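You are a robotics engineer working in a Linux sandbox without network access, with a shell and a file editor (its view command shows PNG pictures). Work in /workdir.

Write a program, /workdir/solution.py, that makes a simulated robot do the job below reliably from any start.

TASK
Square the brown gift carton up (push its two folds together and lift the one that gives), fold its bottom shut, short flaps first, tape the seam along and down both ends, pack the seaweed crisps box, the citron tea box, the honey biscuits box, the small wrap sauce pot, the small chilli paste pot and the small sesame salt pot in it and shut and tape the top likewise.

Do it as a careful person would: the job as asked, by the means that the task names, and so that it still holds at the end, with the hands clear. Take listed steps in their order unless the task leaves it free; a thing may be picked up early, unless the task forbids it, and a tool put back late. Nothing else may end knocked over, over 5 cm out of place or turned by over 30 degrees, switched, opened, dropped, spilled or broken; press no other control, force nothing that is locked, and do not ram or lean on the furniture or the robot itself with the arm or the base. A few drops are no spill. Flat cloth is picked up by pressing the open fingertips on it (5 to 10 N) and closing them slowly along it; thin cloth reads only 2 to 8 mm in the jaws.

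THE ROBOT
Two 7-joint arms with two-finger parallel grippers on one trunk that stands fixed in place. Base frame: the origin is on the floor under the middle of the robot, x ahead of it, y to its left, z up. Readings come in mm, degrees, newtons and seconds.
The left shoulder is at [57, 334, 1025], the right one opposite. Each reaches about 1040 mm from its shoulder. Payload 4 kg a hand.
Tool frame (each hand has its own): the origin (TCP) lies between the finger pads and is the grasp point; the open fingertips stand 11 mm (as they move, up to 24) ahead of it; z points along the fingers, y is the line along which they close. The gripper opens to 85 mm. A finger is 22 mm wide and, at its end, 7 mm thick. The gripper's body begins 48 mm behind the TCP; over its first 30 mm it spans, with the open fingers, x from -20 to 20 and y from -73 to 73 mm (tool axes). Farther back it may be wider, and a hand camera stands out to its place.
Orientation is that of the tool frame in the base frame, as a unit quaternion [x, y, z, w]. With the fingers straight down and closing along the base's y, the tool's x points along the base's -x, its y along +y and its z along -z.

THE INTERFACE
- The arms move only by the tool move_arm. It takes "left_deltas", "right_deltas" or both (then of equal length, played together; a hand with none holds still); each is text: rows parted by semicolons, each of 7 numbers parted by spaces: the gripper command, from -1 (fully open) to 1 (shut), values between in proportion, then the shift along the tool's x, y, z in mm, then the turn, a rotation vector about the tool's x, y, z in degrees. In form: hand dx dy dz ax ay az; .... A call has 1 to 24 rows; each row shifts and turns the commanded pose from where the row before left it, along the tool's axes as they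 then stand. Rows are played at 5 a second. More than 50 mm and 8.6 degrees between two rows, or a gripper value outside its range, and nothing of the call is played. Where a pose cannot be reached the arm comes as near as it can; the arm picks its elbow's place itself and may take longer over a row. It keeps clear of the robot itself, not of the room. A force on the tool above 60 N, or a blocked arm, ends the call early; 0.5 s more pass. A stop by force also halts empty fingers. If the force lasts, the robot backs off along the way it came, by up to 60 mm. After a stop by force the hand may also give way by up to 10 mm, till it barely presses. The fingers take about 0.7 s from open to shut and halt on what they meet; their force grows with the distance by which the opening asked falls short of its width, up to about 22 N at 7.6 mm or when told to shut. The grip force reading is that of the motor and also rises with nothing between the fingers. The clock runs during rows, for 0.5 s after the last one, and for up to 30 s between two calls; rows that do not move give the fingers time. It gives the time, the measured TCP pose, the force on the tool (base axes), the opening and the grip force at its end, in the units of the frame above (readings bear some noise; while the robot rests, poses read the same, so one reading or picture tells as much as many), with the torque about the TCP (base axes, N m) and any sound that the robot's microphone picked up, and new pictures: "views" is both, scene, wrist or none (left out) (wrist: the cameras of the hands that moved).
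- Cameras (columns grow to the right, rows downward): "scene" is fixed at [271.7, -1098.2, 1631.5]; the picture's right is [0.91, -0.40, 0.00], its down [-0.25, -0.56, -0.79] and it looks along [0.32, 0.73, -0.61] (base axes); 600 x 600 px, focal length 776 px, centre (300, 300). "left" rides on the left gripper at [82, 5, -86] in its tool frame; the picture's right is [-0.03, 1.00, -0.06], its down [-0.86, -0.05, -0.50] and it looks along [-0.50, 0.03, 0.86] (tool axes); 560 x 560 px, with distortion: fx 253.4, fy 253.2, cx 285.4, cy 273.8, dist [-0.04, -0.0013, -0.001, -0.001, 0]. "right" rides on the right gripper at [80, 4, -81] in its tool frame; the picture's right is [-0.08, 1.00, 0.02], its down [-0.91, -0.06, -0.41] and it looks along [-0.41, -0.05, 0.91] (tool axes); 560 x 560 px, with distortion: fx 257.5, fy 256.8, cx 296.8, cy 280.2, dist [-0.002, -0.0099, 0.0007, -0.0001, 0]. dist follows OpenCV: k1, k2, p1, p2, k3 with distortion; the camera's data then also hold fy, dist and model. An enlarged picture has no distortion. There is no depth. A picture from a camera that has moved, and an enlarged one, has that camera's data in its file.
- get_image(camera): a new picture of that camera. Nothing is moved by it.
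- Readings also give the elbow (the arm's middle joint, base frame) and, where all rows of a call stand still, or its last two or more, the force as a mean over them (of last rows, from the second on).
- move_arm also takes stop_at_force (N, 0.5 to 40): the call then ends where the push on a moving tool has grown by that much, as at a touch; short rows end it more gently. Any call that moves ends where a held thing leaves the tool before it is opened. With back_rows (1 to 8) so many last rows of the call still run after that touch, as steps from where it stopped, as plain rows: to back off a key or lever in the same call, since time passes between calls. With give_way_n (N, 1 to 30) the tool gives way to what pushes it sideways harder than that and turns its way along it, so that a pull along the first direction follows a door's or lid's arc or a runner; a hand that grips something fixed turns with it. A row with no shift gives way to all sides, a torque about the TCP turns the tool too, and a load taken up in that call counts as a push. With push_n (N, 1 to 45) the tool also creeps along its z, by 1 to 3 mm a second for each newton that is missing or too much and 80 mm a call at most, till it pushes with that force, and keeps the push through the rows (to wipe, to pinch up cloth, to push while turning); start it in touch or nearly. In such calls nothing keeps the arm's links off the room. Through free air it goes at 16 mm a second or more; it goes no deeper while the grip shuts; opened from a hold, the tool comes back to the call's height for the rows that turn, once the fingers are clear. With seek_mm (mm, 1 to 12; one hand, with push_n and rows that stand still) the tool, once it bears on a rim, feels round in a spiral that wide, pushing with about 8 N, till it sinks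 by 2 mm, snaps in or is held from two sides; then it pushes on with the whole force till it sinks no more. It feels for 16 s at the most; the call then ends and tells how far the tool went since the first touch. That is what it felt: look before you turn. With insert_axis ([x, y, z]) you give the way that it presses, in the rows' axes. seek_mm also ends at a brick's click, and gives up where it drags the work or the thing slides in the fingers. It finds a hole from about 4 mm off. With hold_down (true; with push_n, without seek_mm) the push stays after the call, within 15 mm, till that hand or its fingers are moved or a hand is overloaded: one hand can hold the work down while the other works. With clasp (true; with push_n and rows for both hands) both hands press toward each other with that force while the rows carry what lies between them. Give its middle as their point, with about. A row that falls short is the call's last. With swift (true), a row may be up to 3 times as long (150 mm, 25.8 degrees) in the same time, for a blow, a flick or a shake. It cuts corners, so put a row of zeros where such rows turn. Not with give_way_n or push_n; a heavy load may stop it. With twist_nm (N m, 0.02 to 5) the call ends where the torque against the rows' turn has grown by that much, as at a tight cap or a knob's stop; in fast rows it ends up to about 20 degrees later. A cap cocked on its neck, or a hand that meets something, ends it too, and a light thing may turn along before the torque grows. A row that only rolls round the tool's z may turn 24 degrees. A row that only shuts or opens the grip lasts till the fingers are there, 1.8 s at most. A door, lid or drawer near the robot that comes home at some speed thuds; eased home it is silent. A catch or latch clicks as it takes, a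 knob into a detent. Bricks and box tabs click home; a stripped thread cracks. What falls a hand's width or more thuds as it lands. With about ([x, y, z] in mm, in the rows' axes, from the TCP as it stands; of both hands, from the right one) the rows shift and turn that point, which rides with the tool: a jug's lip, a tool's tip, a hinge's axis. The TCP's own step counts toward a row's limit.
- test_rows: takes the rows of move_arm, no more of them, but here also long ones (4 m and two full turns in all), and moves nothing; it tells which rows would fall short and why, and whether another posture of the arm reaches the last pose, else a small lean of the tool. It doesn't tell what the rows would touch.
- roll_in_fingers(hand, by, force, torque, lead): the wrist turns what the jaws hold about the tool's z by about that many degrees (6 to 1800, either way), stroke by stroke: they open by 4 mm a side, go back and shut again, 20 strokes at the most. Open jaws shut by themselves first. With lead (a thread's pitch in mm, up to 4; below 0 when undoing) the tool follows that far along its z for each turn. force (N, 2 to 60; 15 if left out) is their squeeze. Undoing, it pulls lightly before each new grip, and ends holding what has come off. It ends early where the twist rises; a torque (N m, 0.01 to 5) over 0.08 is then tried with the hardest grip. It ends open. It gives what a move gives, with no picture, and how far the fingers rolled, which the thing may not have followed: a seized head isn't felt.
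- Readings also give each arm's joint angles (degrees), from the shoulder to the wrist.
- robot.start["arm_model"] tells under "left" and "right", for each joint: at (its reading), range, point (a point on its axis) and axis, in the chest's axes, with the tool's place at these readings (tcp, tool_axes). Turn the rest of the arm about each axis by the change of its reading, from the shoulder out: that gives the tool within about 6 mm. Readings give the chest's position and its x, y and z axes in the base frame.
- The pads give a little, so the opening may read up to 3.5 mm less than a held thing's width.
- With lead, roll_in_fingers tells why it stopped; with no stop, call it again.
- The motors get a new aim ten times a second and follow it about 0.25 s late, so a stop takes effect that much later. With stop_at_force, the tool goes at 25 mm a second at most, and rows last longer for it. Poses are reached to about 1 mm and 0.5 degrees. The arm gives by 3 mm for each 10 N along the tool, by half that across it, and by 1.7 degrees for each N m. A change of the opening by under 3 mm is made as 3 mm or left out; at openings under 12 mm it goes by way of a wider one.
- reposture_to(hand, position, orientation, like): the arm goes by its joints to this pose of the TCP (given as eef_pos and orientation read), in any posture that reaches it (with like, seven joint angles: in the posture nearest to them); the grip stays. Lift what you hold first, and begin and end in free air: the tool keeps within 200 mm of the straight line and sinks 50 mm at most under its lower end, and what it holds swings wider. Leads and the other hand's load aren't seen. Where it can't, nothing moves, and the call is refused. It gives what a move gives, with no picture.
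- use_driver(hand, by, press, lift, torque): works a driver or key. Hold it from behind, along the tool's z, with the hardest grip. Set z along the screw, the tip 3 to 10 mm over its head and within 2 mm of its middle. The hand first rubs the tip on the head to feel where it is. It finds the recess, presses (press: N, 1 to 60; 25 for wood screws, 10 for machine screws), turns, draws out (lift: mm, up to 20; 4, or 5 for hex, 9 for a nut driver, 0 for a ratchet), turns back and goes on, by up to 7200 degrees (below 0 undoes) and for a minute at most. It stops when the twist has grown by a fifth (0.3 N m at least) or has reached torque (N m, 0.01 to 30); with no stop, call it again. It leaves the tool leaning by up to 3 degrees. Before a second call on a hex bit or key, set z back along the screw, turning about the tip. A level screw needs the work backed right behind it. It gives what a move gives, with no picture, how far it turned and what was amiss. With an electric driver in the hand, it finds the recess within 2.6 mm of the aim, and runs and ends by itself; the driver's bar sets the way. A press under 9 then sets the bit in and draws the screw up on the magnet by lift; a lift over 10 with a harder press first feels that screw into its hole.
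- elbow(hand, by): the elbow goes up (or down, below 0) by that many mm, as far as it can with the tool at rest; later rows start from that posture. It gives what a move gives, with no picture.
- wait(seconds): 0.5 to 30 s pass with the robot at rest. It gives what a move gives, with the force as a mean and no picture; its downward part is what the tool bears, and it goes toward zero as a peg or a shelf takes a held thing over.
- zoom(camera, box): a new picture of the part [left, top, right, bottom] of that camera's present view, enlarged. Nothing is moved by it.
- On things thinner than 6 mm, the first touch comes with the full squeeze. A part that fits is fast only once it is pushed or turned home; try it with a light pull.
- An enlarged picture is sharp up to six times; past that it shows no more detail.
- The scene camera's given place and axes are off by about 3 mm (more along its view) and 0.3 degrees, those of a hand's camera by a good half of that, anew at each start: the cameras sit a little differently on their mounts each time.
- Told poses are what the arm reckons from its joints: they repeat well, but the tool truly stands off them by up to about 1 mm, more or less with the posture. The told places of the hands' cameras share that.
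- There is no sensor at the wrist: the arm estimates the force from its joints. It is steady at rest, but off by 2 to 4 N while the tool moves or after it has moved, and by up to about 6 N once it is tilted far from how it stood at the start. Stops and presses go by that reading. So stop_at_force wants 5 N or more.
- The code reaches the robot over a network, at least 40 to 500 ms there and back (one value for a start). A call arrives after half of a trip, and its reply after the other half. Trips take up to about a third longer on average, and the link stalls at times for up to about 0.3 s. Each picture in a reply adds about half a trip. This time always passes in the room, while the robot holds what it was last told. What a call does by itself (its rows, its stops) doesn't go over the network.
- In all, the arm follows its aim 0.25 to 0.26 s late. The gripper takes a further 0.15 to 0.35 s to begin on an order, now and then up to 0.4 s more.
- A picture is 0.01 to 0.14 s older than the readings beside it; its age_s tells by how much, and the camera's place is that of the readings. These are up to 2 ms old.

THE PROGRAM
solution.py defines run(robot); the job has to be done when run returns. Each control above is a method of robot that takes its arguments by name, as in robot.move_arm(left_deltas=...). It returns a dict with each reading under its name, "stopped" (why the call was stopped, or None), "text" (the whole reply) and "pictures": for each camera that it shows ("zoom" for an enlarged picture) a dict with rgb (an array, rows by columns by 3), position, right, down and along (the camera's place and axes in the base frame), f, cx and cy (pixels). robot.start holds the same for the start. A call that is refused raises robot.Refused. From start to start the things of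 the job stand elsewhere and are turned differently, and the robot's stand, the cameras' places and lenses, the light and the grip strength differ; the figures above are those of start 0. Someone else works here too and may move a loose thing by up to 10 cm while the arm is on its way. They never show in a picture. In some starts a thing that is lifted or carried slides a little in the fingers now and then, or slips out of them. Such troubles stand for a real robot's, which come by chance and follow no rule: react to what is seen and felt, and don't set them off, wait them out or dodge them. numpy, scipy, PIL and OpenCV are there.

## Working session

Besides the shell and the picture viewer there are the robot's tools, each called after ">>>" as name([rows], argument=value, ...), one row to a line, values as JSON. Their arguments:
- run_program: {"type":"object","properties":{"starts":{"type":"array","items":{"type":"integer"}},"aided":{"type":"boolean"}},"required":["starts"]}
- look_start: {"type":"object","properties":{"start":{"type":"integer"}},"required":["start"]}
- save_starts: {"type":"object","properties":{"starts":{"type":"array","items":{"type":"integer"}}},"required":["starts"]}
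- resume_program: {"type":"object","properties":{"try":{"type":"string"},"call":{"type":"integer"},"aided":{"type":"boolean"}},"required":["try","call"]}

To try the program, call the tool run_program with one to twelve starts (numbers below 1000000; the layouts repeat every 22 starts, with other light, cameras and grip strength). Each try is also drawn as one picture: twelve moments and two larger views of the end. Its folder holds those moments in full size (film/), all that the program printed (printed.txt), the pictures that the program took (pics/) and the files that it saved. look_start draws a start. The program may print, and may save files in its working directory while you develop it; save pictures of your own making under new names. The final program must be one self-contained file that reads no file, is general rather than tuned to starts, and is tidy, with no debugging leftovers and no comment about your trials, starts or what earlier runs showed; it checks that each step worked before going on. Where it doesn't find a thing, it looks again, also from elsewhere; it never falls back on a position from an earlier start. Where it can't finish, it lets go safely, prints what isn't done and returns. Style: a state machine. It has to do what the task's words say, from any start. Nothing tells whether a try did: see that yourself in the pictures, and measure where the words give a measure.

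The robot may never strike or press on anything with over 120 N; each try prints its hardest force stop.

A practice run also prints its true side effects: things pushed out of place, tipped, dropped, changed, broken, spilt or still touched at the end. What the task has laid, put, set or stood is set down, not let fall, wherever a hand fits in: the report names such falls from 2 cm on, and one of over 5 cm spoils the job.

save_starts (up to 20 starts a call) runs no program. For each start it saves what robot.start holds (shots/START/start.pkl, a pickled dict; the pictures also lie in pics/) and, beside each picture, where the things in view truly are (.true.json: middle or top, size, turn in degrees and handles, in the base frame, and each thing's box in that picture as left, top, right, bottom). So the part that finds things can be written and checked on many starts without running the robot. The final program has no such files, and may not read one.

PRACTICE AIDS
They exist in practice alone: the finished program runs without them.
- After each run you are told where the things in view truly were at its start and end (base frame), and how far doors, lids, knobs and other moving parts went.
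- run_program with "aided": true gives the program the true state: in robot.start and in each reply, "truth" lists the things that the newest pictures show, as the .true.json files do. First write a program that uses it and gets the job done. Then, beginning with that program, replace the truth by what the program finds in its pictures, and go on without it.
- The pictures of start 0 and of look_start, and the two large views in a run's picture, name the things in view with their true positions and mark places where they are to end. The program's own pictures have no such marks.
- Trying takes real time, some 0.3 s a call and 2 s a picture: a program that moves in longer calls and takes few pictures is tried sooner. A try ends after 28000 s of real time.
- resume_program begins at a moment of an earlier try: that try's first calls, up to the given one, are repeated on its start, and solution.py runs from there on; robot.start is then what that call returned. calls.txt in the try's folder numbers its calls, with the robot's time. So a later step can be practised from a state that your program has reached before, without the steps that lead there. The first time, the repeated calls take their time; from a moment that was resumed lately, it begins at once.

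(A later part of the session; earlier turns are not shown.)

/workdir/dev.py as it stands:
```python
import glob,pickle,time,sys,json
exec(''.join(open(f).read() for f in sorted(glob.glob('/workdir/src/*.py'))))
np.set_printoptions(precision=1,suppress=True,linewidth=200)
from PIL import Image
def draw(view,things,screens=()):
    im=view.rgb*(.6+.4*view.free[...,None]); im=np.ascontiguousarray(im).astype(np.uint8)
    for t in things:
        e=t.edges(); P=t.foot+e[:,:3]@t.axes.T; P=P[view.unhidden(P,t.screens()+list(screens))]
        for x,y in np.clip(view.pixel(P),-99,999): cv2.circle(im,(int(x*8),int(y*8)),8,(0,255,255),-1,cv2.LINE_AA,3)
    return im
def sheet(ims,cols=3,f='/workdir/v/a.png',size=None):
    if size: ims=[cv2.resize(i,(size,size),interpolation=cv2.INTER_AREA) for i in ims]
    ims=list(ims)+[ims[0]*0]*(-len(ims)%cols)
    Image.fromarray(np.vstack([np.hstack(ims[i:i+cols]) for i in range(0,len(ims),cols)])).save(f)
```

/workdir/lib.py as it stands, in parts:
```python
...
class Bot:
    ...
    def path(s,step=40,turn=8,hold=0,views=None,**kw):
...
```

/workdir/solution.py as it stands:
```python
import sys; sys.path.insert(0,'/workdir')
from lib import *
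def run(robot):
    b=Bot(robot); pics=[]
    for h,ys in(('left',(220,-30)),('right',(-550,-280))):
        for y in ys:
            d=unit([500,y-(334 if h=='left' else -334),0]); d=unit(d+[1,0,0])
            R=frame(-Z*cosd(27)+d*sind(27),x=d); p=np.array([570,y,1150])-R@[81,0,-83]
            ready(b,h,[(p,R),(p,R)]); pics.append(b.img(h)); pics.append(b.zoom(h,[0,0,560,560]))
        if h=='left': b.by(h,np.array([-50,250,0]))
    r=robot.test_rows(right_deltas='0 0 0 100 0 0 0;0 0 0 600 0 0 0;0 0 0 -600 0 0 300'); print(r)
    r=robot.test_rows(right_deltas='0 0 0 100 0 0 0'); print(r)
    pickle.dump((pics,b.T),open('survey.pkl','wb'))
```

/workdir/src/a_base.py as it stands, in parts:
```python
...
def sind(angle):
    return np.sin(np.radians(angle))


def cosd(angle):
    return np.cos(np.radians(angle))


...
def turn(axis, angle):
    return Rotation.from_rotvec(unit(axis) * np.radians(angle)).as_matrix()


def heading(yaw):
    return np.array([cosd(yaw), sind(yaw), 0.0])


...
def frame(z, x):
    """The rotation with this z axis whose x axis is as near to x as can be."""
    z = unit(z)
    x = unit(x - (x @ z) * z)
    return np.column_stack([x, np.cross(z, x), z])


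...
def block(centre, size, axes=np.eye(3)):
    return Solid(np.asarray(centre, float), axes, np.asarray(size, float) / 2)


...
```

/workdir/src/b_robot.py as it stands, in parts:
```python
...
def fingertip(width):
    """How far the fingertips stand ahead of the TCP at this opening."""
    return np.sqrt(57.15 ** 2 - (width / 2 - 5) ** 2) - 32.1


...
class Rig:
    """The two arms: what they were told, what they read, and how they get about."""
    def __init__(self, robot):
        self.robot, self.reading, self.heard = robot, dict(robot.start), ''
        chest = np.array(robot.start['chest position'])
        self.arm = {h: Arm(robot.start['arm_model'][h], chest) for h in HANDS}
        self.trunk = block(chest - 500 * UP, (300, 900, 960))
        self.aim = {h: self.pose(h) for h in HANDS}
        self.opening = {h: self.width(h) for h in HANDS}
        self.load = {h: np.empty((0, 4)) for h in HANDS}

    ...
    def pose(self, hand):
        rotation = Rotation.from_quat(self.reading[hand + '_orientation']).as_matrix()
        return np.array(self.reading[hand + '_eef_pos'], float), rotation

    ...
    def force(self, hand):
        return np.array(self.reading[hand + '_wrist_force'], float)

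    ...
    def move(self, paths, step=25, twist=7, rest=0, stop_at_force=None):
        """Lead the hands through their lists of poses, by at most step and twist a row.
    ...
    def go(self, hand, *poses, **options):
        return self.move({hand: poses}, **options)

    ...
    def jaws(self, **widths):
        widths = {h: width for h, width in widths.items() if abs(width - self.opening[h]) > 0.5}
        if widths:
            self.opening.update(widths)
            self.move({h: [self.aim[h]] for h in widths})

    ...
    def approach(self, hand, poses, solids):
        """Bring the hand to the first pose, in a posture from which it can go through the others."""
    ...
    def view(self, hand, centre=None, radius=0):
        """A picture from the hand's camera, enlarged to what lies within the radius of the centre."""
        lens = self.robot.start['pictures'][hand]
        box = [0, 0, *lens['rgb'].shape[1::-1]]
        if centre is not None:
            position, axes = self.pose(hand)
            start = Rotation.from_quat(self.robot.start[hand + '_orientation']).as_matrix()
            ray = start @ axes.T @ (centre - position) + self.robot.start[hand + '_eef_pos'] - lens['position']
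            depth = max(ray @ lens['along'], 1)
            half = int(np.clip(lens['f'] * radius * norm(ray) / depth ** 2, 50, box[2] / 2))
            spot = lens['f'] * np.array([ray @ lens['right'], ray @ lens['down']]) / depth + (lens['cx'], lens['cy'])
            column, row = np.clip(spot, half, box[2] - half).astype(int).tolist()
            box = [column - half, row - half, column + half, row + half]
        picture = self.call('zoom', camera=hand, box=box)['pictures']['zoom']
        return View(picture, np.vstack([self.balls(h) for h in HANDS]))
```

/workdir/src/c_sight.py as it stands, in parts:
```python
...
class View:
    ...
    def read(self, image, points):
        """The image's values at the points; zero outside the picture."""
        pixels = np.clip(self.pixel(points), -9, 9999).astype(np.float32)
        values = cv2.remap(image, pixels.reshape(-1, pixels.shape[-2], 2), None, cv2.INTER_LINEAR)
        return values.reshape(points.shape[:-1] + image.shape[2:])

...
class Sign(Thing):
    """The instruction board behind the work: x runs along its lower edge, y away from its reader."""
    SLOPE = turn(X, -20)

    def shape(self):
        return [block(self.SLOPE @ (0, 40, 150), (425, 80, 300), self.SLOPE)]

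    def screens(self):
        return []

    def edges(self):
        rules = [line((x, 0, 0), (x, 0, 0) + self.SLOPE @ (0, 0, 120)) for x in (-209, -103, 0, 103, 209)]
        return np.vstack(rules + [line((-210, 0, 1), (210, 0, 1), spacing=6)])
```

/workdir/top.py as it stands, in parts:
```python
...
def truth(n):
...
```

```bash
cd /workdir; cat lib.py tp.py top.py mont.py last.sh; ls runs; ls runs/020_start5 | head -30
```

```text
import numpy as np, cv2, pickle
from scipy.spatial.transform import Rotation as Rot
np.set_printoptions(precision=1, suppress=True, linewidth=200)
def unit(v):
    v=np.asarray(v,float); return v/np.linalg.norm(v)
def rot(axis,deg): return Rot.from_rotvec(unit(axis)*np.radians(deg)).as_matrix()
def Rz(d): return rot([0,0,1],d)
DOWN=np.diag([-1.,1,-1])
def frame(z,y=None,x=None):
    z=unit(z)
    if y is not None:
        y=unit(np.asarray(y,float)-np.dot(y,z)*z); x=np.cross(y,z)
    else:
        x=unit(np.asarray(x,float)-np.dot(x,z)*z); y=np.cross(z,x)
    return np.column_stack([x,y,z])
def gcmd(w): return float(np.clip(1-2*w/85.,-1,1))
class Bot:
    def __init__(s,robot):
        s.r=robot; s.last=robot.start; s.T={}; s.take(robot.start); s.cmd={}; s.sync()
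        s.grip={h:(gcmd(s.last[h+'_width']) if s.last[h+'_gripper_force']<10 else 1.) for h in('left','right')}
    def take(s,r):
        if 'left_eef_pos' in r or 'right_eef_pos' in r: s.last={**s.last,**r}
        for t in r.get('truth',[]) or []: s.T[t['name'].replace('brown gift ','')]=t
        if r.get('truth'): s.fresh=[t['name'].replace('brown gift ','') for t in r['truth']]
        return r
    def sync(s,*hs):
        for h in hs or('left','right'): s.cmd[h]=(s.pos(h),s.R(h))
    def pos(s,h): return np.array(s.last[h+'_eef_pos'],float)
    def R(s,h): return Rot.from_quat(s.last[h+'_orientation']).as_matrix()
    def F(s,h): return np.array(s.last[h+'_wrist_force'],float)
    def q(s,h): return np.array(s.last[h+'_joint angles'],float)
    def dense(s,h,wps,step,turn):
        out=[]; p,R=s.cmd[h]
        for w in wps:
            p1=np.asarray(w[0],float) if w[0] is not None else p; R1=w[1] if w[1] is not None else R
            rv=Rot.from_matrix(R.T@R1).as_rotvec()
            n=max(1,int(np.ceil(max(np.linalg.norm(p1-p)/step,np.degrees(np.linalg.norm(rv))/turn))))
            for i in range(1,n+1): out.append((p+(p1-p)*i/n,R@Rot.from_rotvec(rv*i/n).as_matrix()))
            p,R=p1,R1
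        return out
    def path(s,step=40,turn=8,hold=0,views=None,**kw):
        P={h:s.dense(h,kw.pop(h),step,turn) for h in('left','right') if h in kw}
        n=max(len(v) for v in P.values())+hold
        for h in P: P[h]+= [P[h][-1]]*(n-len(P[h]))
        for a in range(0,n,24):
            args=dict(kw)
            for h in P:
                p,R=s.cmd[h]; rows=[]
                for p1,R1 in P[h][a:a+24]:
                    d=R.T@(p1-p); rv=np.degrees(Rot.from_matrix(R.T@R1).as_rotvec())
                    if np.linalg.norm(d)>49.5: d*=49.5/np.linalg.norm(d)
                    if np.linalg.norm(rv)>8.55: rv*=8.55/np.linalg.norm(rv)
                    rows.append('%.3f '%s.grip[h]+' '.join('%.3f'%v for v in(*d,*rv)))
                    p=p+R@d; R=R@Rot.from_rotvec(np.radians(rv)).as_matrix()
                args[h+'_deltas']=';'.join(rows); s.cmd[h]=(p,R)
            if views and a+24>=n: args['views']=views
            r=s.take(s.r.move_arm(**args))
            if r['stopped']: print('STOPPED',r['stopped'][:110]); s.sync(*(P if 'as was asked' in r['stopped'] else ())); return r
            if 'out of reach' in r['text']: print('REACH',[l for l in r['text'].split('\n') if 'out of reach' in l]); s.sync(*P); return r
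        return r
    def by(s,h,d,**kw): return s.go(h,s.cmd[h][0]+d,**kw)
    def go(s,h,p=None,R=None,**kw): return s.path(**{h:[(p,R)]},**kw)
    def jaw(s,h,w,**kw):
        s.grip[h]=gcmd(w); return s.take(s.r.move_arm(**{h+'_deltas':'%.3f 0 0 0 0 0 0'%s.grip[h]},**kw))
    def repo(s,h,p,R,like=None):
        a=dict(hand=h,position=[float(v) for v in p],orientation=[float(v) for v in Rot.from_matrix(R).as_quat()])
        if like is not None: a['like']=[float(v) for v in like]
        r=s.take(s.r.reposture_to(**a)); s.cmd[h]=(np.array(p,float),R)
        if r['stopped']: print('STOPPED repo',r['stopped']); s.sync()
        return r
    def img(s,c): return s.take(s.r.get_image(camera=c))['pictures'][c]
    def zoom(s,c,box): return s.take(s.r.zoom(camera=c,box=[int(v) for v in box]))['pictures']['zoom']
    def st(s,h,tag=''):
        print(tag,h[0].upper(),'t=%.0f'%s.last['time'],'p',s.pos(h),'d',s.pos(h)-s.cmd[h][0],'F',s.F(h),'T',s.last[h+'_wrist_torque'],'w',s.last[h+'_width'],'q',np.round(s.q(h)).astype(int))
    def angles(s,tag=''):
        print(tag,' '.join(''.join(w[0] for w in k.split()[1:3])+'=%g'%v['now'] for k,v in sorted(s.T.items(),key=lambda kv:kv[0].split()[:0:-1]) if 'now' in v and k in s.fresh), [s.T['carton'][k] for k in('centre','yaw','tilt')] if 'carton' in s.fresh else '')
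    def shot(s,c,half=150,cam='scene'):
        if cam=='scene':
            if not hasattr(s,'sc'): s.sc=s.r.start['pictures'].get('scene') if s.r.start.get('pictures') else None
            if s.sc is None: s.sc=s.img('scene')
            pic=s.sc
        else: pic=s.img(cam)
        u=project(pic,[c])[0]; k=pic['f']*half/np.dot(np.asarray(c)-pic['position'],pic['along']); N=pic['rgb'].shape[0]
        k=min(k,N/2); u=np.clip(u,k,N-k)
        return s.zoom(cam,[u[0]-k,u[1]-k,u[0]+k,u[1]+k])
def project(pic,P):
    d=np.asarray(P,float)-pic['position']; z=d@pic['along']; x=d@pic['right']/z; y=d@pic['down']/z
    if pic.get('dist') is not None:
        k1,k2,p1,p2,k3=pic['dist']; r2=x*x+y*y; k=1+k1*r2+k2*r2**2+k3*r2**3
        x,y=x*k+2*p1*x*y+p2*(r2+2*x*x),y*k+p1*(r2+2*y*y)+2*p2*x*y
    return np.stack([pic['f']*x+pic['cx'],pic.get('fy',pic['f'])*y+pic['cy']],-1)
def rays(pic,uv):
    uv=np.asarray(uv,float).reshape(-1,2)
    K=np.array([[pic['f'],0,pic['cx']],[0,pic.get('fy',pic['f']),pic['cy']],[0,0,1]])
    n=cv2.undistortPoints(uv[:,None],K,np.array(pic.get('dist') if pic.get('dist') is not None else [0]*5,float))[:,0]
    return n[:,:1]*np.array(pic['right'])+n[:,1:]*np.array(pic['down'])+np.array(pic['along'])
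def onplane(pic,uv,z):
    d=rays(pic,uv); return np.array(pic['position'])+d*((z-pic['position'][2])/d[:,2:])
def load(f):
    import json
    from PIL import Image
    p=json.load(open(f[:-4]+'.json')); p={k:(np.array(v) if isinstance(v,list) else v) for k,v in p.items()}
    p['rgb']=np.array(Image.open(f).convert('RGB')); return p
def ortho(pic,o,ex,ey,W,H,s=2.,grid=0):
    u,v=np.meshgrid((np.arange(int(W*s))+.5)/s-W/2,H/2-(np.arange(int(H*s))+.5)/s)
    P=np.asarray(o,float)+u[...,None]*np.asarray(ex,float)+v[...,None]*np.asarray(ey,float)
    m=(project(pic,P)-.5).astype(np.float32)
    im=cv2.remap(pic['rgb'],m[...,0],m[...,1],cv2.INTER_CUBIC)
    if grid:
        ov=im.copy()
        for a in range(-int(W/2/grid)*grid,int(W/2)+1,grid):
            x=int((a+W/2)*s); cv2.line(ov,(x,0),(x,im.shape[0]),(0,255,255),1); cv2.putText(im,str(a),(x+2,12),0,.4,(255,255,255)); cv2.putText(ov,str(a),(x+2,12),0,.4,(255,255,255))
        for a in range(-int(H/2/grid)*grid,int(H/2)+1,grid):
            y=int((H/2-a)*s); cv2.line(ov,(0,y),(im.shape[1],y),(0,255,255),1); cv2.putText(im,str(a),(2,y-2),0,.4,(255,255,255)); cv2.putText(ov,str(a),(2,y-2),0,.4,(255,255,255))
        im=cv2.addWeighted(im,.7,ov,.3,0)
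    return im
def save(f,im):
    from PIL import Image
    Image.fromarray(np.ascontiguousarray(im).astype(np.uint8)).save(f)
def tip(w): return 11+57.15*(np.sqrt(1-((w/2-5)/57.15)**2)-np.cos(np.radians(41)))
Z=np.array([0,0,1.])
def sind(a): return np.sin(np.radians(a))
def cosd(a): return np.cos(np.radians(a))
class Chain:
    def __init__(s,m,chest):
        s.at=np.radians(m['at']); s.lo,s.hi=np.radians(m['range']).T; s.lo[:3]=np.radians([-130,-30,-140]); s.hi[[0,2]]=np.radians([130,140])
        s.pt=np.array(m['point'])+chest; s.ax=np.array([unit(a) for a in m['axis']]); s.tcp=np.array(m['tcp'])+chest
        U,_,V=np.linalg.svd(np.array(m['tool_axes']).T); s.R0=U@V
        s.K=np.array([np.cross(np.eye(3),a) for a in s.ax]); s.K2=s.K@s.K
    def fk(s,q):
        d=np.atleast_2d(q)-s.at; n=len(d)
        E=np.eye(3)+np.sin(d)[...,None,None]*s.K+(1-np.cos(d))[...,None,None]*s.K2
        R=np.tile(np.eye(3),(n,1,1)); t=np.zeros((n,3)); P=np.empty((n,7,3)); A=np.empty((n,7,3))
        for i in range(7):
            P[:,i]=R@s.pt[i]+t; A[:,i]=R@s.ax[i]; R=R@E[:,i]; t=P[:,i]-R@s.pt[i]
        return R@s.tcp+t,R@s.R0,P,A
    def solve(s,q,p,R,n=30):
        q=np.atleast_2d(q).copy()
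        for k in range(n+1):
            x,Q,P,A=s.fk(q)
            e=np.hstack([(p-x)/300,Rot.from_matrix(R@Q.transpose(0,2,1)).as_rotvec()]); err=np.linalg.norm(e,axis=1)
            if k==n or err.max()<1e-3: break
            J=np.concatenate([np.cross(A,x[:,None]-P)/300,A],2)
            dq=(J@np.linalg.solve(J.transpose(0,2,1)@J+2e-3*np.eye(6),e[...,None]))[...,0]
            q+=dq*np.minimum(1,.5/(np.abs(dq).max(1,keepdims=True)+1e-9))
        return q,err*300
    def merit(s,q,err,zt):
        _,_,P,_=s.fk(q); m=np.degrees(np.minimum(q-s.lo,s.hi-q)); m[:,3]=np.minimum(m[:,3],np.degrees(q[:,3])-15)
        m=np.minimum(m.min(1),np.degrees(np.abs(q[:,5]))+5)
        m=np.minimum(m,(P[:,3,2]-zt-150)/5)
        return np.where(err<3,np.minimum(m,30),-50-err)+(P[:,3,2]-1400)/40
    def plan(s,poses,zt=737,now=None,n=120,top=1):
        q=np.random.default_rng(0).uniform([-1.5,.2,-1.8,.5,-3,-2,-3],[1.5,1.5,1.8,2.2,3,2,3],(n,7))
        if now is not None: q[0]=np.radians(now)
        q,err=s.solve(q,*poses[0],n=50); q=(q+np.pi)%(2*np.pi)-np.pi
        m=s.merit(q,err,zt); k=np.argsort(-m)[:max(5,(m>-10).sum())]; q0=q=q[k]; m=m[k]
        for p,R in densify(poses,40,12):
            q,err=s.solve(q,p,R,n=5); m=np.minimum(m,s.merit(q,err,zt))
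        c=m if now is None else m-np.abs(np.degrees(q0)-now).max(1)/40
        i=np.argmax(c); return np.degrees(q0[i]),m[i]
def densify(poses,step,turn):
    out=[]; p,R=poses[0]
    for p1,R1 in poses[1:]:
        rv=Rot.from_matrix(R.T@R1).as_rotvec()
        n=max(1,int(np.ceil(max(np.linalg.norm(p1-p)/step,np.degrees(np.linalg.norm(rv))/turn))))
        for i in range(1,n+1): out.append((p+(p1-p)*i/n,R@Rot.from_rotvec(rv*i/n).as_matrix()))
        p,R=p1,R1
    return out
_m=pickle.load(open('/workdir/shots/0/start.pkl','rb'))
CH={h:Chain(_m['arm_model'][h],np.array([0,0,1024.9])) for h in('left','right')}
def ready(b,h,poses):
    q,m=CH[h].plan(poses,now=b.q(h)); print('plan',h,np.round(q),round(m))
    try: b.repo(h,*poses[0],like=q)
    except b.r.Refused as e: print('REFUSED',e); raise
def cframe(b):
    "centre of the walls, u (left->right), v (bottom->top), w (front->back) from the truth"
    b.img('scene'); T=b.T
    W={k:np.array(T['carton %s wall'%k]['centre']) for k in('left','right','back') if 'carton %s wall'%k in b.fresh}
    if 'carton' in b.fresh: W['front']=np.array(T['carton']['centre'])
    return W
from lib import *
class Tape:
    def __init__(s,robot):
        s.b=b=Bot(robot)
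        s.m=m=np.array([669,-24.5,857.]); s.u=u=Rz(-72.5)@[1,0,0]; s.w=w=np.cross(Z,u)
        b.grip={'left':gcmd(50),'right':1.}; b.cmd['left']=(b.pos('left')-[1.6,-.4,9.2],b.R('left'))
        s.pt=np.array([-55,-16.5,3]); s.Rt=frame([sind(45),0,-cosd(45)],x=Z); s.roller=np.array([141.5,-50.5,0])
        s.M=np.array([u,w,Z]); s.rt=s.Rt.T@(s.roller-s.pt); s.E=m+47*Z+3*w
    def gun(s,a,h,lean,side=0):
        t=-s.u
        gx=-Z*cosd(lean)-t*sind(lean); gy=-t*cosd(lean)+Z*sind(lean); Q=np.column_stack([gx,gy,np.cross(gx,gy)])
        return s.E+a*s.u+h*Z+side*s.w+Q@(s.pt-s.roller),Q@s.Rt
    def say(s,r,tag):
        b=s.b; P=b.pos('right')+b.R('right')@s.rt; C=b.cmd['right'][0]+b.cmd['right'][1]@s.rt
        print(tag,s.M@(P-s.E),'d',s.M@(P-C),'F',s.M@b.F('right'),*[l for l in r['text'].split('\n') if 'heard' in l])
    def mv(s,tag,*P,step=5): s.say(s.b.path(right=[s.gun(*p) for p in P],step=step,turn=3,hold=2),tag)
from lib import *
import json,sys
def truth(n):
    T={}
    for c in('scene','left','right'):
        d=json.load(open(f'shots/{n}/pics/000_{c}.true.json'))
        for t in (d if isinstance(d,list) else d.get('things',d)): T[t['name'].replace('brown gift ','')]=t
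    if 'carton' not in T:
        B=T['carton back wall']; a=np.array(B['axis']); v=-unit([a[0],a[1],0]); u=np.cross(v,Z); c=np.array(B['centre'])-160*u; zt=c[2]-11
        T['carton']=dict(centre=[c[0],c[1],zt+2],yaw=np.degrees(np.arctan2(u[1],u[0])),foot_top_z=[zt,zt+3.5])
    return T
if __name__=='__main__':
  ims=[]
  for n in range(22):
    T=truth(n); zt=T['carton']['foot_top_z'][0]
    p=load(f'shots/{n}/pics/000_scene.png'); c=T['carton']['centre']; o=[740,c[1]-80,zt]
    im=ortho(p,o,[0,-1,0],[1,0,0],1100,760,.4)
    def px(P): return (int((o[1]-P[1]+550)*.4),int((o[0]-P[0]+380)*.4))
    for s in(334,-334): cv2.circle(im,px([57,s]),int(730*.4),(0,255,255),1)
    cv2.putText(im,f'{n} y{c[1]:.0f}',(5,20),0,.6,(255,255,255),2); ims.append(im)
  ims+=[ims[0]*0]*2
  save('v/a.png',np.vstack([np.hstack(ims[i:i+4]) for i in range(0,24,4)]))
import sys
from PIL import Image
out=sys.argv[1]; cols=int(sys.argv[2]); sz=int(sys.argv[3]); fs=sys.argv[4:]
rows=(len(fs)+cols-1)//cols
W=Image.new('RGB',(cols*sz,rows*sz))
for i,f in enumerate(fs):
    im=Image.open(f).convert('RGB'); k=sz/max(im.size)
    W.paste(im.resize((int(im.size[0]*k),int(im.size[1]*k)),Image.LANCZOS),((i%cols)*sz,(i//cols)*sz))
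W.save(out)
#!/bin/bash
d=$(ls -d /workdir/runs/* | tail -1); python3 /workdir/mont.py /workdir/v/a.png ${1:-4} ${2:-450} $d/pics/*zoom*.png; echo $d; tail -1 $d/calls.txt
003_start12
004_start1
005_start5
006_start5
007_start5
008_start5
009_start5
010_start5
011_start5
012_start5
013_start1
014_start5
015_start5
016_start5
017_start5
018_start5
019_start5
020_start5
021_start5
022_start5
023_start5
024_start5
025_start5
026_start5
027_start13
027_start14
027_start19
027_start3
calls.txt
film
film.png
pics
printed.txt
solution.py
```

View /workdir/start0/pics/000_scene.png

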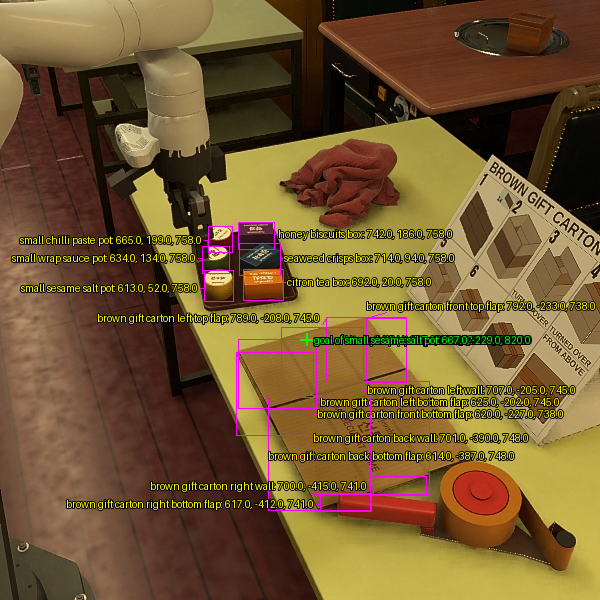

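```bash
cd /workdir; for r in 009_start5 012_start5 013_start1 014_start5; do echo "=== $r"; cat runs/$r/solution.py; echo; done
```

```text
=== 009_start5
import sys; sys.path.insert(0,'/workdir')
from lib import *
def run(robot):
    b=Bot(robot); print(robot.start.keys())
    c=np.array([667,-29,731.]); u=Rz(-75)@[1,0,0]; v=np.cross(Z,u)
    RL=frame(-Z*cosd(9)+u*sind(9),x=-u); RR=frame(-Z*cosd(20)-u*sind(20)+v*sind(12),x=u)
    b.grip={'left':gcmd(50),'right':1.}
    pl=lambda P:P-RL@[-11,0,tip(50)]; pr=lambda P:P-RR@[-11,0,tip(0)]
    L=c-106*u+3.5*Z; Rr=c+266*u+9.3*Z
    b.cmd={'left':(pl(L+24*u),RL),'right':(pr(Rr-24*u+20*Z),RR)}
    piv=c+106*u+3.5*Z
    arc=lambda a:(pr(piv+160*(u*cosd(a)+Z*sind(a))-3*u),RR)
    b.path(left=[(pl(L+3*u),RL)],right=[arc(10)],step=3)
    for a0,a1 in((10,30),(30,60),(60,90)):
        b.path(right=[arc(a) for a in np.linspace(a0,a1,9)[1:]],views='scene')
        b.st('left');b.st('right');b.angles(a1);b.shot(c+50*u+50*Z,250)
    b.by('right',u*60+Z*30,step=10)
    for w in (1,5,20):
        robot.wait(seconds=w); b.img('scene'); b.angles('free')
    b.shot(c+50*u+50*Z,250)

=== 012_start5
import sys; sys.path.insert(0,'/workdir')
from lib import *
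def run(robot):
    b=Bot(robot)
    c=np.array([668,-34,731.]); u=Rz(-75)@[1,0,0]; v=np.cross(Z,u)
    b.grip={'left':1.,'right':1.}
    b.path(left=[(b.pos('left')-10*u,None),(b.pos('left')-20*u+200*Z,None)],right=[(b.pos('right')+100*u+50*Z,None)])
    RL=frame(-Z*cosd(50)+v*sind(50),y=v); pl=lambda P:P-RL@[0,0,24]
    RL=frame(-Z*cosd(50)+v*sind(50),x=-u)
    L=c-118*v+40*u
    ready(b,'left',[(pl(L-100*v+150*Z),RL),(pl(L),RL)])
    b.path(left=[(pl(L-40*v+20*Z),RL),(pl(L+15*Z),RL),(pl(L+1*Z),RL)],step=15); b.st('left')
    RR=frame(-Z*cosd(70)-u*sind(70)+.9*v,x=Z); pr=lambda P:P-RR@[0,0,24]
    piv=c+106*u+3.5*Z
    arc=lambda a,r=140:(pr(piv+r*(u*cosd(a)+Z*sind(a))+6*(u*sind(a)-Z*cosd(a))),RR)
    ready(b,'right',[(arc(30)[0]+50*u+100*Z,RR),arc(30),arc(90)])
    b.path(right=[(arc(30)[0]+50*u,RR),arc(30)])
    a0=30
    for a1 in (50,30,70,30,90,80,70,60,30,110,100,90,80,70,30,130,110,90,70,30):
        b.path(right=[arc(a) for a in np.linspace(a0,a1,2+abs(a1-a0)//5)[1:]],views='scene'); a0=a1
        print(a1,b.T['carton back wall']['now']*-1+180,end=' | ')
    b.angles()
    b.shot(c+50*u+50*Z,250)

=== 013_start1
import sys; sys.path.insert(0,'/workdir')
from lib import *
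def run(robot):
    b=Bot(robot)
    C=b.T['carton']; zt=C['foot_top_z'][0]; c=np.array(C['centre']); c[2]=zt
    u=Rz(C['yaw'])@[1,0,0]; v=np.cross(Z,u)
    G=b.T['red tape gun']; g=np.array(G['centre']); Rg=Rz(G['yaw'])
    be=45; Rt=frame([sind(be),0,-cosd(be)],x=[0,0,1]); pt=np.array([-55,-16.5,3])
    p0=g+Rg@pt; R0=Rg@Rt
    roller=np.array([141.5,-50.5,0])
    def gun(P,t,lean):
        gx=-Z*cosd(lean)-t*sind(lean); gy=-t*cosd(lean)+Z*sind(lean); Q=np.column_stack([gx,gy,np.cross(gx,gy)])
        return P+Q@(pt-roller),Q@Rt
    t=unit(-v-.6*u); A=c+200*u+70*v+(12.5+12)*Z
    ready(b,'right',[(p0+120*Z,R0),(p0,R0),(p0+200*Z,R0),gun(A+80*Z,t,30),gun(A,t,30),gun(A+t*150,t,30),gun(A+t*150,t,-40)])
    b.jaw('right',50); b.go('right',p0,R0,step=20); b.jaw('right',0,views='wrist'); b.st('right')
    b.by('right',200*Z,step=15,views='wrist',hold=3); b.st('right'); print(b.T['red tape gun'])
    b.path(right=[gun(A+80*Z,t,30)],turn=5,step=25,views='both',hold=3); b.st('right'); print(b.T['red tape gun'])
    b.shot(A+150*Z,200)
    b.grip['left']=gcmd(85); RL=frame(-Z+.5*u+.3*v,x=u+.6*v); L=c+20*u+90*v
    ready(b,'left',[(L+150*Z,RL),(L,RL)]); b.go('left',L+(12+5-10)*Z-RL[:,2]*11,step=15); b.st('left')
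    b.path(right=[gun(A+15*Z,t,30)],step=15); b.shot(A+20*Z,60)
    for k in (8,4,0,-4,-8):
        b.path(right=[gun(A+k*Z,t,30)],hold=3); b.st('right',k)
    b.shot(A+20*Z,60)
    for k in (10,20,40,80,130):
        r=b.path(right=[gun(A-6*Z+t*k,t,30)],step=5,hold=3); b.st('right',k); print([l for l in r['text'].split('\n') if 'sound' in l or 'heard' in l])
    b.shot(A+t*70+20*Z,120); b.img('right')
    b.path(right=[gun(A+30*Z+t*150,t,30)],step=5,hold=3); b.st('right','up'); b.shot(A+t*120+20*Z,80); b.img('right')

=== 014_start5
import sys; sys.path.insert(0,'/workdir')
from lib import *
def run(robot):
    b=Bot(robot)
    c=np.array([669,-34,731.]); u=Rz(-75)@[1,0,0]; v=np.cross(Z,u)
    b.grip={'left':1.,'right':1.}
    b.cmd['left']=(b.pos('left')-4.9*Z,b.R('left'))
    RR=frame(-Z*cosd(70)-u*sind(70)+.9*v,x=Z); pr=lambda P:P-RR@[0,0,24]
    piv=c+106*u+3.5*Z
    arc=lambda a,r=140:(pr(piv+r*(u*cosd(a)+Z*sind(a))+6*(u*sind(a)-Z*cosd(a))),RR)
    a0=30
    for a1 in (140,70,146,70):
        b.path(right=[arc(a) for a in np.linspace(a0,a1,2+abs(a1-a0)//5)[1:]],views='scene'); a0=a1
        b.angles(a1)
    b.path(left=[(b.pos('left')+20*Z,None),(b.pos('left')+30*Z-60*v,None),(b.pos('left')+200*Z-100*v-150*u,None)],right=[(b.pos('right')+100*Z+40*u,None)],views='scene'); b.angles()
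    m=c+80*Z
    def pose(h,a,gap,up=0):
        s=1 if h=='right' else -1
        lean=-v*cosd(a)+Z*sind(a)
        R=frame(-s*u*cosd(35)-lean*sind(35),x=lean)
        return m+up*Z+s*u*(105+gap)-R@[11,0,tip(30)],R
    b.grip={'left':gcmd(30),'right':gcmd(30)}
    seq=[(15,30,0),(15,-5,0),(15,-5,30),(30,-5,70),(60,-5,85),(90,-5,85),(105,-5,70),(105,-5,47),(105,25,47)]
    for h in b.grip: ready(b,h,[pose(h,15,40,120)]+[pose(h,*k) for k in seq])
    for i,k in enumerate(seq):
        b.path(left=[pose('left',*k)],right=[pose('right',*k)],step=10,turn=4,views='scene'); b.angles(k)
        if i in(1,4,7): b.st('left'); b.st('right'); b.shot(m+50*Z,250)
    b.path(left=[pose('left',105,80,200)],right=[pose('right',105,80,200)],views='both')
    for k in b.fresh:
        if 'carton' in k: print({a:c for a,c in b.T[k].items() if a not in('box','moves','shut_open')},file=open('truth.txt','a'))
```

```bash
cd /workdir; for r in 015_start5 016_start5 019_start5 020_start5; do echo "=== $r"; cat runs/$r/solution.py; echo; done; python3 top.py
```

```text
=== 015_start5
import sys; sys.path.insert(0,'/workdir')
from lib import *
def run(robot):
    b=Bot(robot)
    m=np.array([664,-28,857.]); u=Rz(-74)@[1,0,0]; w=np.cross(Z,u)
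    b.path(left=[(b.pos('left')-60*u,None),(b.pos('left')-80*u+150*Z,None)],right=[(b.pos('right')+40*u-40*w,None),(b.pos('right')+70*u+150*Z-120*w,None)])
    b.grip={'left':1.,'right':1.}
    def pose(h,a,r=62,off=0):
        s=1 if h=='right' else -1
        lean=np.interp(a,[0,90,135],[60,35,25])
        R=frame(-s*u*sind(lean)-Z*cosd(lean)+.18*w,x=s*u)
        e=Z*cosd(a)-s*u*sind(a); n=s*u*cosd(a)+Z*sind(a)
        P=m+s*u*106.8+41.6*Z+r*e+(1.75+off)*n+15*w
        k=11*abs(R[:,0]@n)+7*abs(R[:,1]@n)
        return P+k*n-R@[0,0,24],R
    for h in b.grip: ready(b,h,[pose(h,0,90,40)]+[pose(h,a) for a in(0,45,90,135)])
    def to(a0,a1):
        A=np.linspace(a0,a1,2+abs(a1-a0)//8)
        b.path(left=[pose('left',a) for a in A],right=[pose('right',a) for a in A],views='both'); b.angles(a1)
    b.path(left=[pose('left',0,62,20)],right=[pose('right',0,62,20)])
    to(0,45); to(45,0); to(0,90); b.shot(m+50*Z,250); to(90,10); to(10,90); to(90,10); to(10,90); robot.wait(seconds=30); to(90,10); to(10,133); b.st('left'); b.st('right'); b.shot(m+50*Z,250); to(133,40); to(40,133); robot.wait(seconds=30); to(133,40)
    b.shot(m+50*Z,250)

=== 016_start5
import sys; sys.path.insert(0,'/workdir')
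from lib import *
def run(robot):
    b=Bot(robot)
    m=np.array([663.5,-29,857.]); u=Rz(-75)@[1,0,0]; w=np.cross(Z,u)
    b.grip={'left':1.,'right':1.}
    def pose(h,a,r=66,off=0):
        s=1 if h=='right' else -1
        R=frame(-s*u*sind(35)-Z*cosd(35)+.25*w,x=s*u)
        o=-s*w
        e=Z*cosd(a)-o*sind(a); n=o*cosd(a)+Z*sind(a)
        P=m+o*81.75+45.3*Z+r*e+(1.75+off)*n+s*55*u
        k=11*abs(R[:,0]@n)+7*abs(R[:,1]@n)
        return P+k*n-R@[0,0,24],R
    b.path(left=[(b.pos('left')+60*Z,None),pose('left',0,110,20),pose('left',0,66,15)],right=[(b.pos('right')+60*Z-20*w,None),pose('right',0,110,20),pose('right',0,66,15)])
    def to(a0,a1):
        A=np.linspace(a0,a1,2+abs(a1-a0)//5)
        b.path(left=[pose('left',a) for a in A],right=[pose('right',a) for a in A],views='scene'); b.angles(a1); b.st('left'); b.st('right')
    to(0,15); to(15,30);  b.shot(m+50*Z,180); to(30,60); to(60,90); b.shot(m+50*Z,180)

=== 019_start5
import sys; sys.path.insert(0,'/workdir')
from lib import *
def run(robot):
    b=Bot(robot)
    m=np.array([663.5,-29,857.]); u=Rz(-75)@[1,0,0]; w=np.cross(Z,u)
    b.grip={'left':1.,'right':1.}
    RL=frame(u*sind(40)-Z*cosd(40),x=-u); RR=frame(-Z*cosd(15)+w*sind(15),x=-w)
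    def pose(h,a,r=66,off=0):
        s=1 if h=='right' else -1
        R=RL if s<0 else RR
        o=-s*w
        e=Z*cosd(a)-o*sind(a); n=o*cosd(a)+Z*sind(a)
        P=m+o*81.75+45.3*Z+r*e+(1.75+off)*n+(25 if s>0 else -50)*u
        k=11*abs(R[:,0]@n)+7*abs(R[:,1]@n)
        return P+k*n-R@[0,0,24],R
    def pinch(a,back=0):
        e=Z*cosd(a)-w*sind(a); R=frame(u*cosd(30)-e*sind(30),x=e)
        return m+w*81.75+45.3*Z+58*e-80*u-R@[0,0,24+back],R
    b.path(left=[(b.pos('left')+60*Z,None),(b.pos('left')+100*Z-120*u,None)],right=[(b.pos('right')+80*Z-40*w,None)])
    hold=m-30*w+(41.6+1.75-3)*Z-RR@[11,0,11]
    b.jaw('right',85); ready(b,'right',[(hold+130*Z,RR),(hold,RR)]); b.go('right',hold,RR,step=15,views='scene'); b.angles('hold')
    b.jaw('left',40); ready(b,'left',[pinch(0,70),pinch(0),pinch(35),pinch(70),pinch(35,70),pose('left',30),pose('left',90)])
    b.path(left=[pinch(0)],step=15); b.jaw('left',0)
    b.path(left=[pinch(a) for a in range(5,71,5)],views='scene'); b.angles('pinch'); b.shot(m+50*Z,180)
    b.by('right',120*Z-25*w,views='scene'); b.angles('free')
    b.jaw('right',0)
    def to(h,a0,a1,off=0):
        A=np.linspace(a0,a1,2+abs(a1-a0)//5)
        b.path(**{h:[pose(h,a) for a in A]+[pose(h,a1,66,off)]},views='scene'); b.angles(a1)
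    b.path(right=[pose('right',0,110,20),pose('right',0,66,15)]); to('right',0,45); to('right',45,90,-10); b.st('right'); b.shot(m+50*Z,180)
    b.path(left=[pinch(a) for a in range(65,34,-5)]); b.jaw('left',25); b.path(left=[pinch(35,70)],views='scene'); b.angles('free'); b.shot(m+50*Z,180)
    b.jaw('left',0)
    b.path(left=[(pinch(35,70)[0]+40*Z,None),pose('left',30,100,25),pose('left',30,66,15)])
    to('left',30,90,-10); b.st('left'); b.shot(m+50*Z,180)
    robot.wait(seconds=30)
    b.path(left=[pose('left',a) for a in range(90,29,-10)]+[pose('left',30,120,20)],right=[pose('right',a) for a in range(90,29,-10)]+[pose('right',30,120,20)],views='scene'); b.angles('let go'); b.shot(m+50*Z,180)

=== 020_start5
import sys; sys.path.insert(0,'/workdir')
from lib import *
def run(robot):
    b=Bot(robot)
    m=np.array([668.5,-25,857.]); u=Rz(-72)@[1,0,0]; w=np.cross(Z,u)
    b.grip={'left':1.,'right':1.}
    b.path(left=[(b.pos('left')+50*Z,None)],right=[(b.pos('right')+50*Z,None),(b.pos('right')+50*Z+250*u,None)])
    G=Rz(7); g=np.array([778,-404,760.])
    pt=np.array([-55,-16.5,3]); Rt=frame([sind(45),0,-cosd(45)],x=Z)
    P=g+G@pt; R=G@Rt
    b.jaw('right',60); ready(b,'right',[(P+120*Z,R),(P,R)]); b.go('right',P,R,step=15); b.jaw('right',0); b.by('right',250*Z,step=20); b.st('right')
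    RL=frame(u*sind(35)-Z*cosd(35),x=-u)
    H=m+(45.3+1.75)*Z-70*u-RL@[11,0,tip(50)]
    b.jaw('left',50); ready(b,'left',[(H+90*Z,RL),(H,RL)]); b.go('left',H-10*Z,RL,step=8,views='scene'); b.angles('held'); b.st('left'); b.shot(m+50*Z,180)
```

View /workdir/v/a.png

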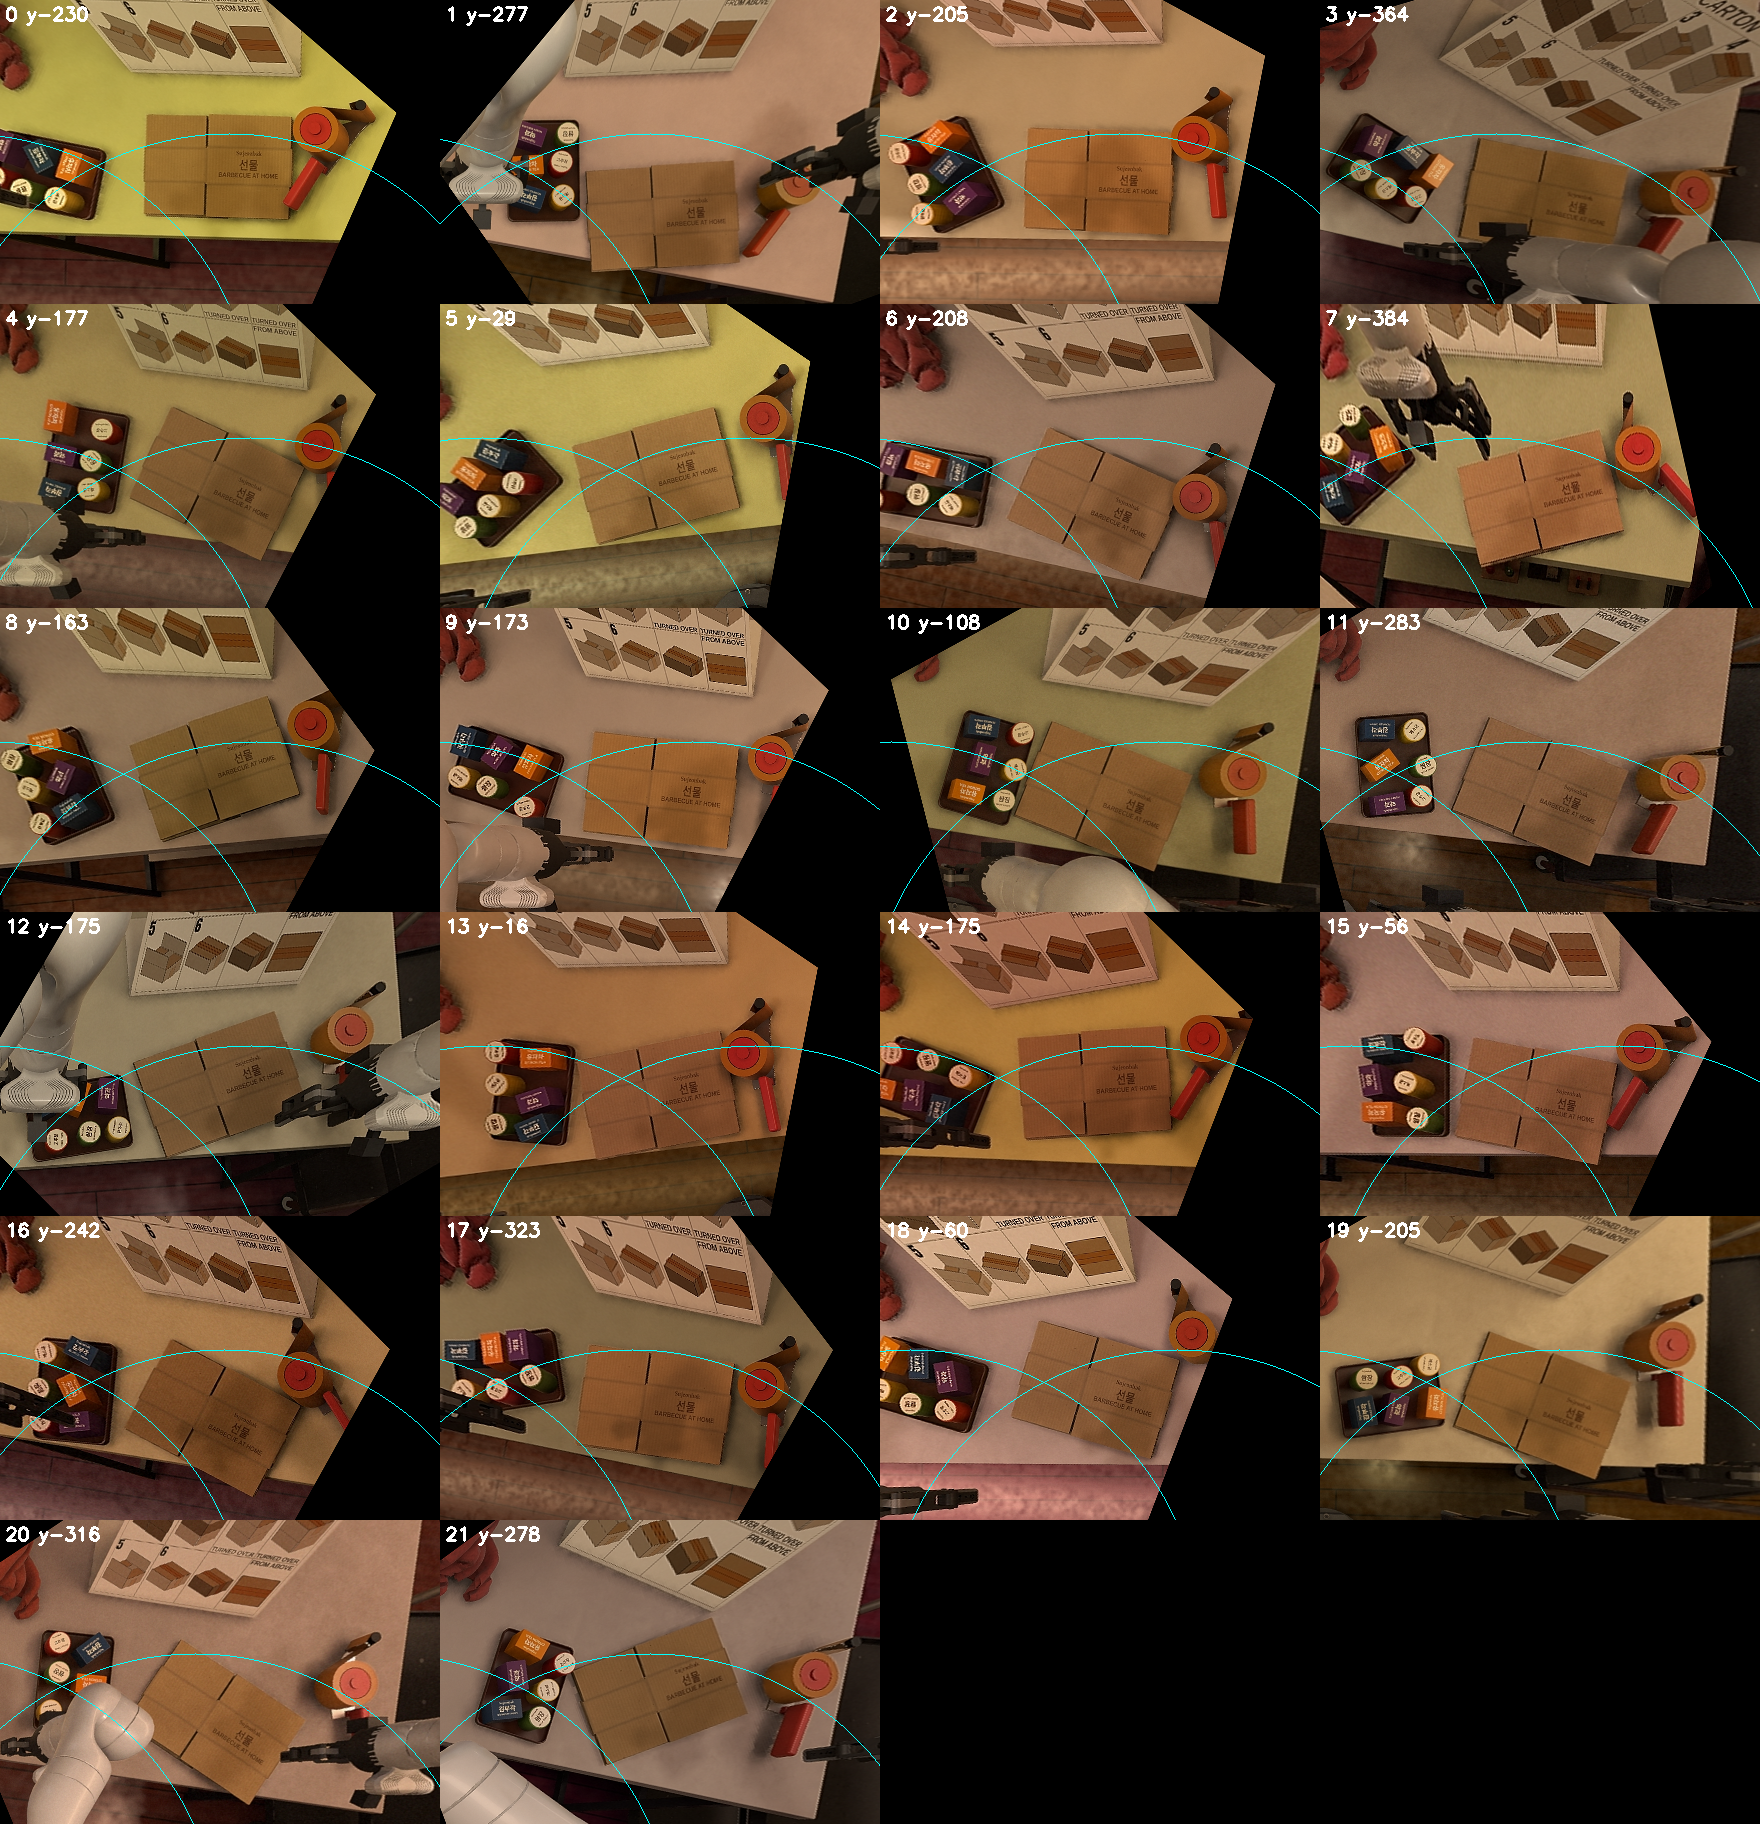

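```bash
cd /workdir
python3 - <<'E'
import re
s=open('/workdir/src/b_robot.py').read()
s=s.replace("""        self.robot, self.reading, self.heard = robot, dict(robot.start), ''
""","""        self.robot, self.start, self.reading, self.heard = robot, robot.start, dict(robot.start), ''
""")
s=s.replace("self.robot.start[","self.start[")
open('/workdir/src/b_robot.py','w').write(s)
s=open('/workdir/src/c_sight.py').read()
s=s.replace("SLOPE = turn(X, -20)","SLOPE = turn(X, -26)")
open('/workdir/src/c_sight.py','w').write(s)
E
cat > solution.py <<'E'
import sys,os; sys.path.insert(0,'/workdir')
from dev import *
def log(*a): print(*a,file=open('log.txt','a'))
def run(robot):
    n=int(os.getcwd().split('start')[-1]); here=os.getcwd(); os.chdir('/workdir'); import top; T=top.truth(n); os.chdir(here)
    r=Rig(robot); C=T['carton']; zt=C['foot_top_z'][0]; u=heading(C['yaw']); v=np.cross(UP,u); m=np.array([*C['centre'][:2],zt])+80*u
    table=block((950,0,zt-20),(1000,2000,40)); r.jaws(left=0,right=0)
    el={'left':9,'right':20}; phi=20; R={}; V={}; z0={}
    for h in ('right','left'):
        s=SIDE[h]; x=s*u*cosd(el[h])-UP*sind(el[h]); z=(-UP*cosd(el[h])-s*u*sind(el[h]))*cosd(phi)+v*sind(phi)
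        R[h]=frame(z,x); V[h]=R[h]@[-11,-7*np.sign(R[h][2,1]),fingertip(0)]; z0[h]=0
    P=lambda h,gap,z:(m+SIDE[h]*(186+gap)*u+(z+z0[h])*UP-V[h],R[h])
    for h in ('right','left'):
        t=time.time(); r.approach(h,[P(h,12,120),P(h,12,3),P(h,-25,3)],[table]); log('approach',time.time()-t)
        r.go(h,P(h,12,20)); ok=r.go(h,P(h,12,-12),stop_at_force=6,step=2)
        z0[h]=(r.pose(h)[0]+V[h])[2]-22*sind(el[h])-zt; log(h,ok,'z0',z0[h],r.force(h)); r.go(h,P(h,12,12))
    tries={5:[(7,9.3),(6,9.3),(5,9.3),(4,9.3)],11:[(4,13),(4,12),(4,11),(4,10),(4,9)],19:[(4,7.7),(4,8.7),(4,9.7)],7:[(4,9.3),(3.5,9.3),(3.5,10.3),(3.5,8.3)]}[n]
    for hl,hr in tries:
        r.move({'left':[P('left',8,hl)],'right':[P('right',8,hr)]},step=5,rest=2)
        F0={h:r.force(h) for h in HANDS}; span0=None
        for d in (2,8,14,18,22,25):
            try: r.move({'left':[P('left',-d,hl)],'right':[P('right',-d,hr+max(0,d-8)*.6)]},step=2)
            except Trouble as e: log(e); break
            Q={h:r.pose(h)[0]+r.pose(h)[1]@R[h].T@V[h] for h in HANDS}; span=(Q['right']-Q['left'])@u
            log(hl,hr,d,'span %.1f'%span,'z',[round(Q[h][2]-zt-z0[h],1) for h in HANDS],'F',*[np.array([u,v,UP])@(r.force(h)-F0[h]) for h in HANDS])
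            if span<360: robot.get_image(camera='scene'); return
        r.move({'left':[P('left',8,hl)],'right':[P('right',8,hr)]},step=5)
E
```

```text
(no output)
```

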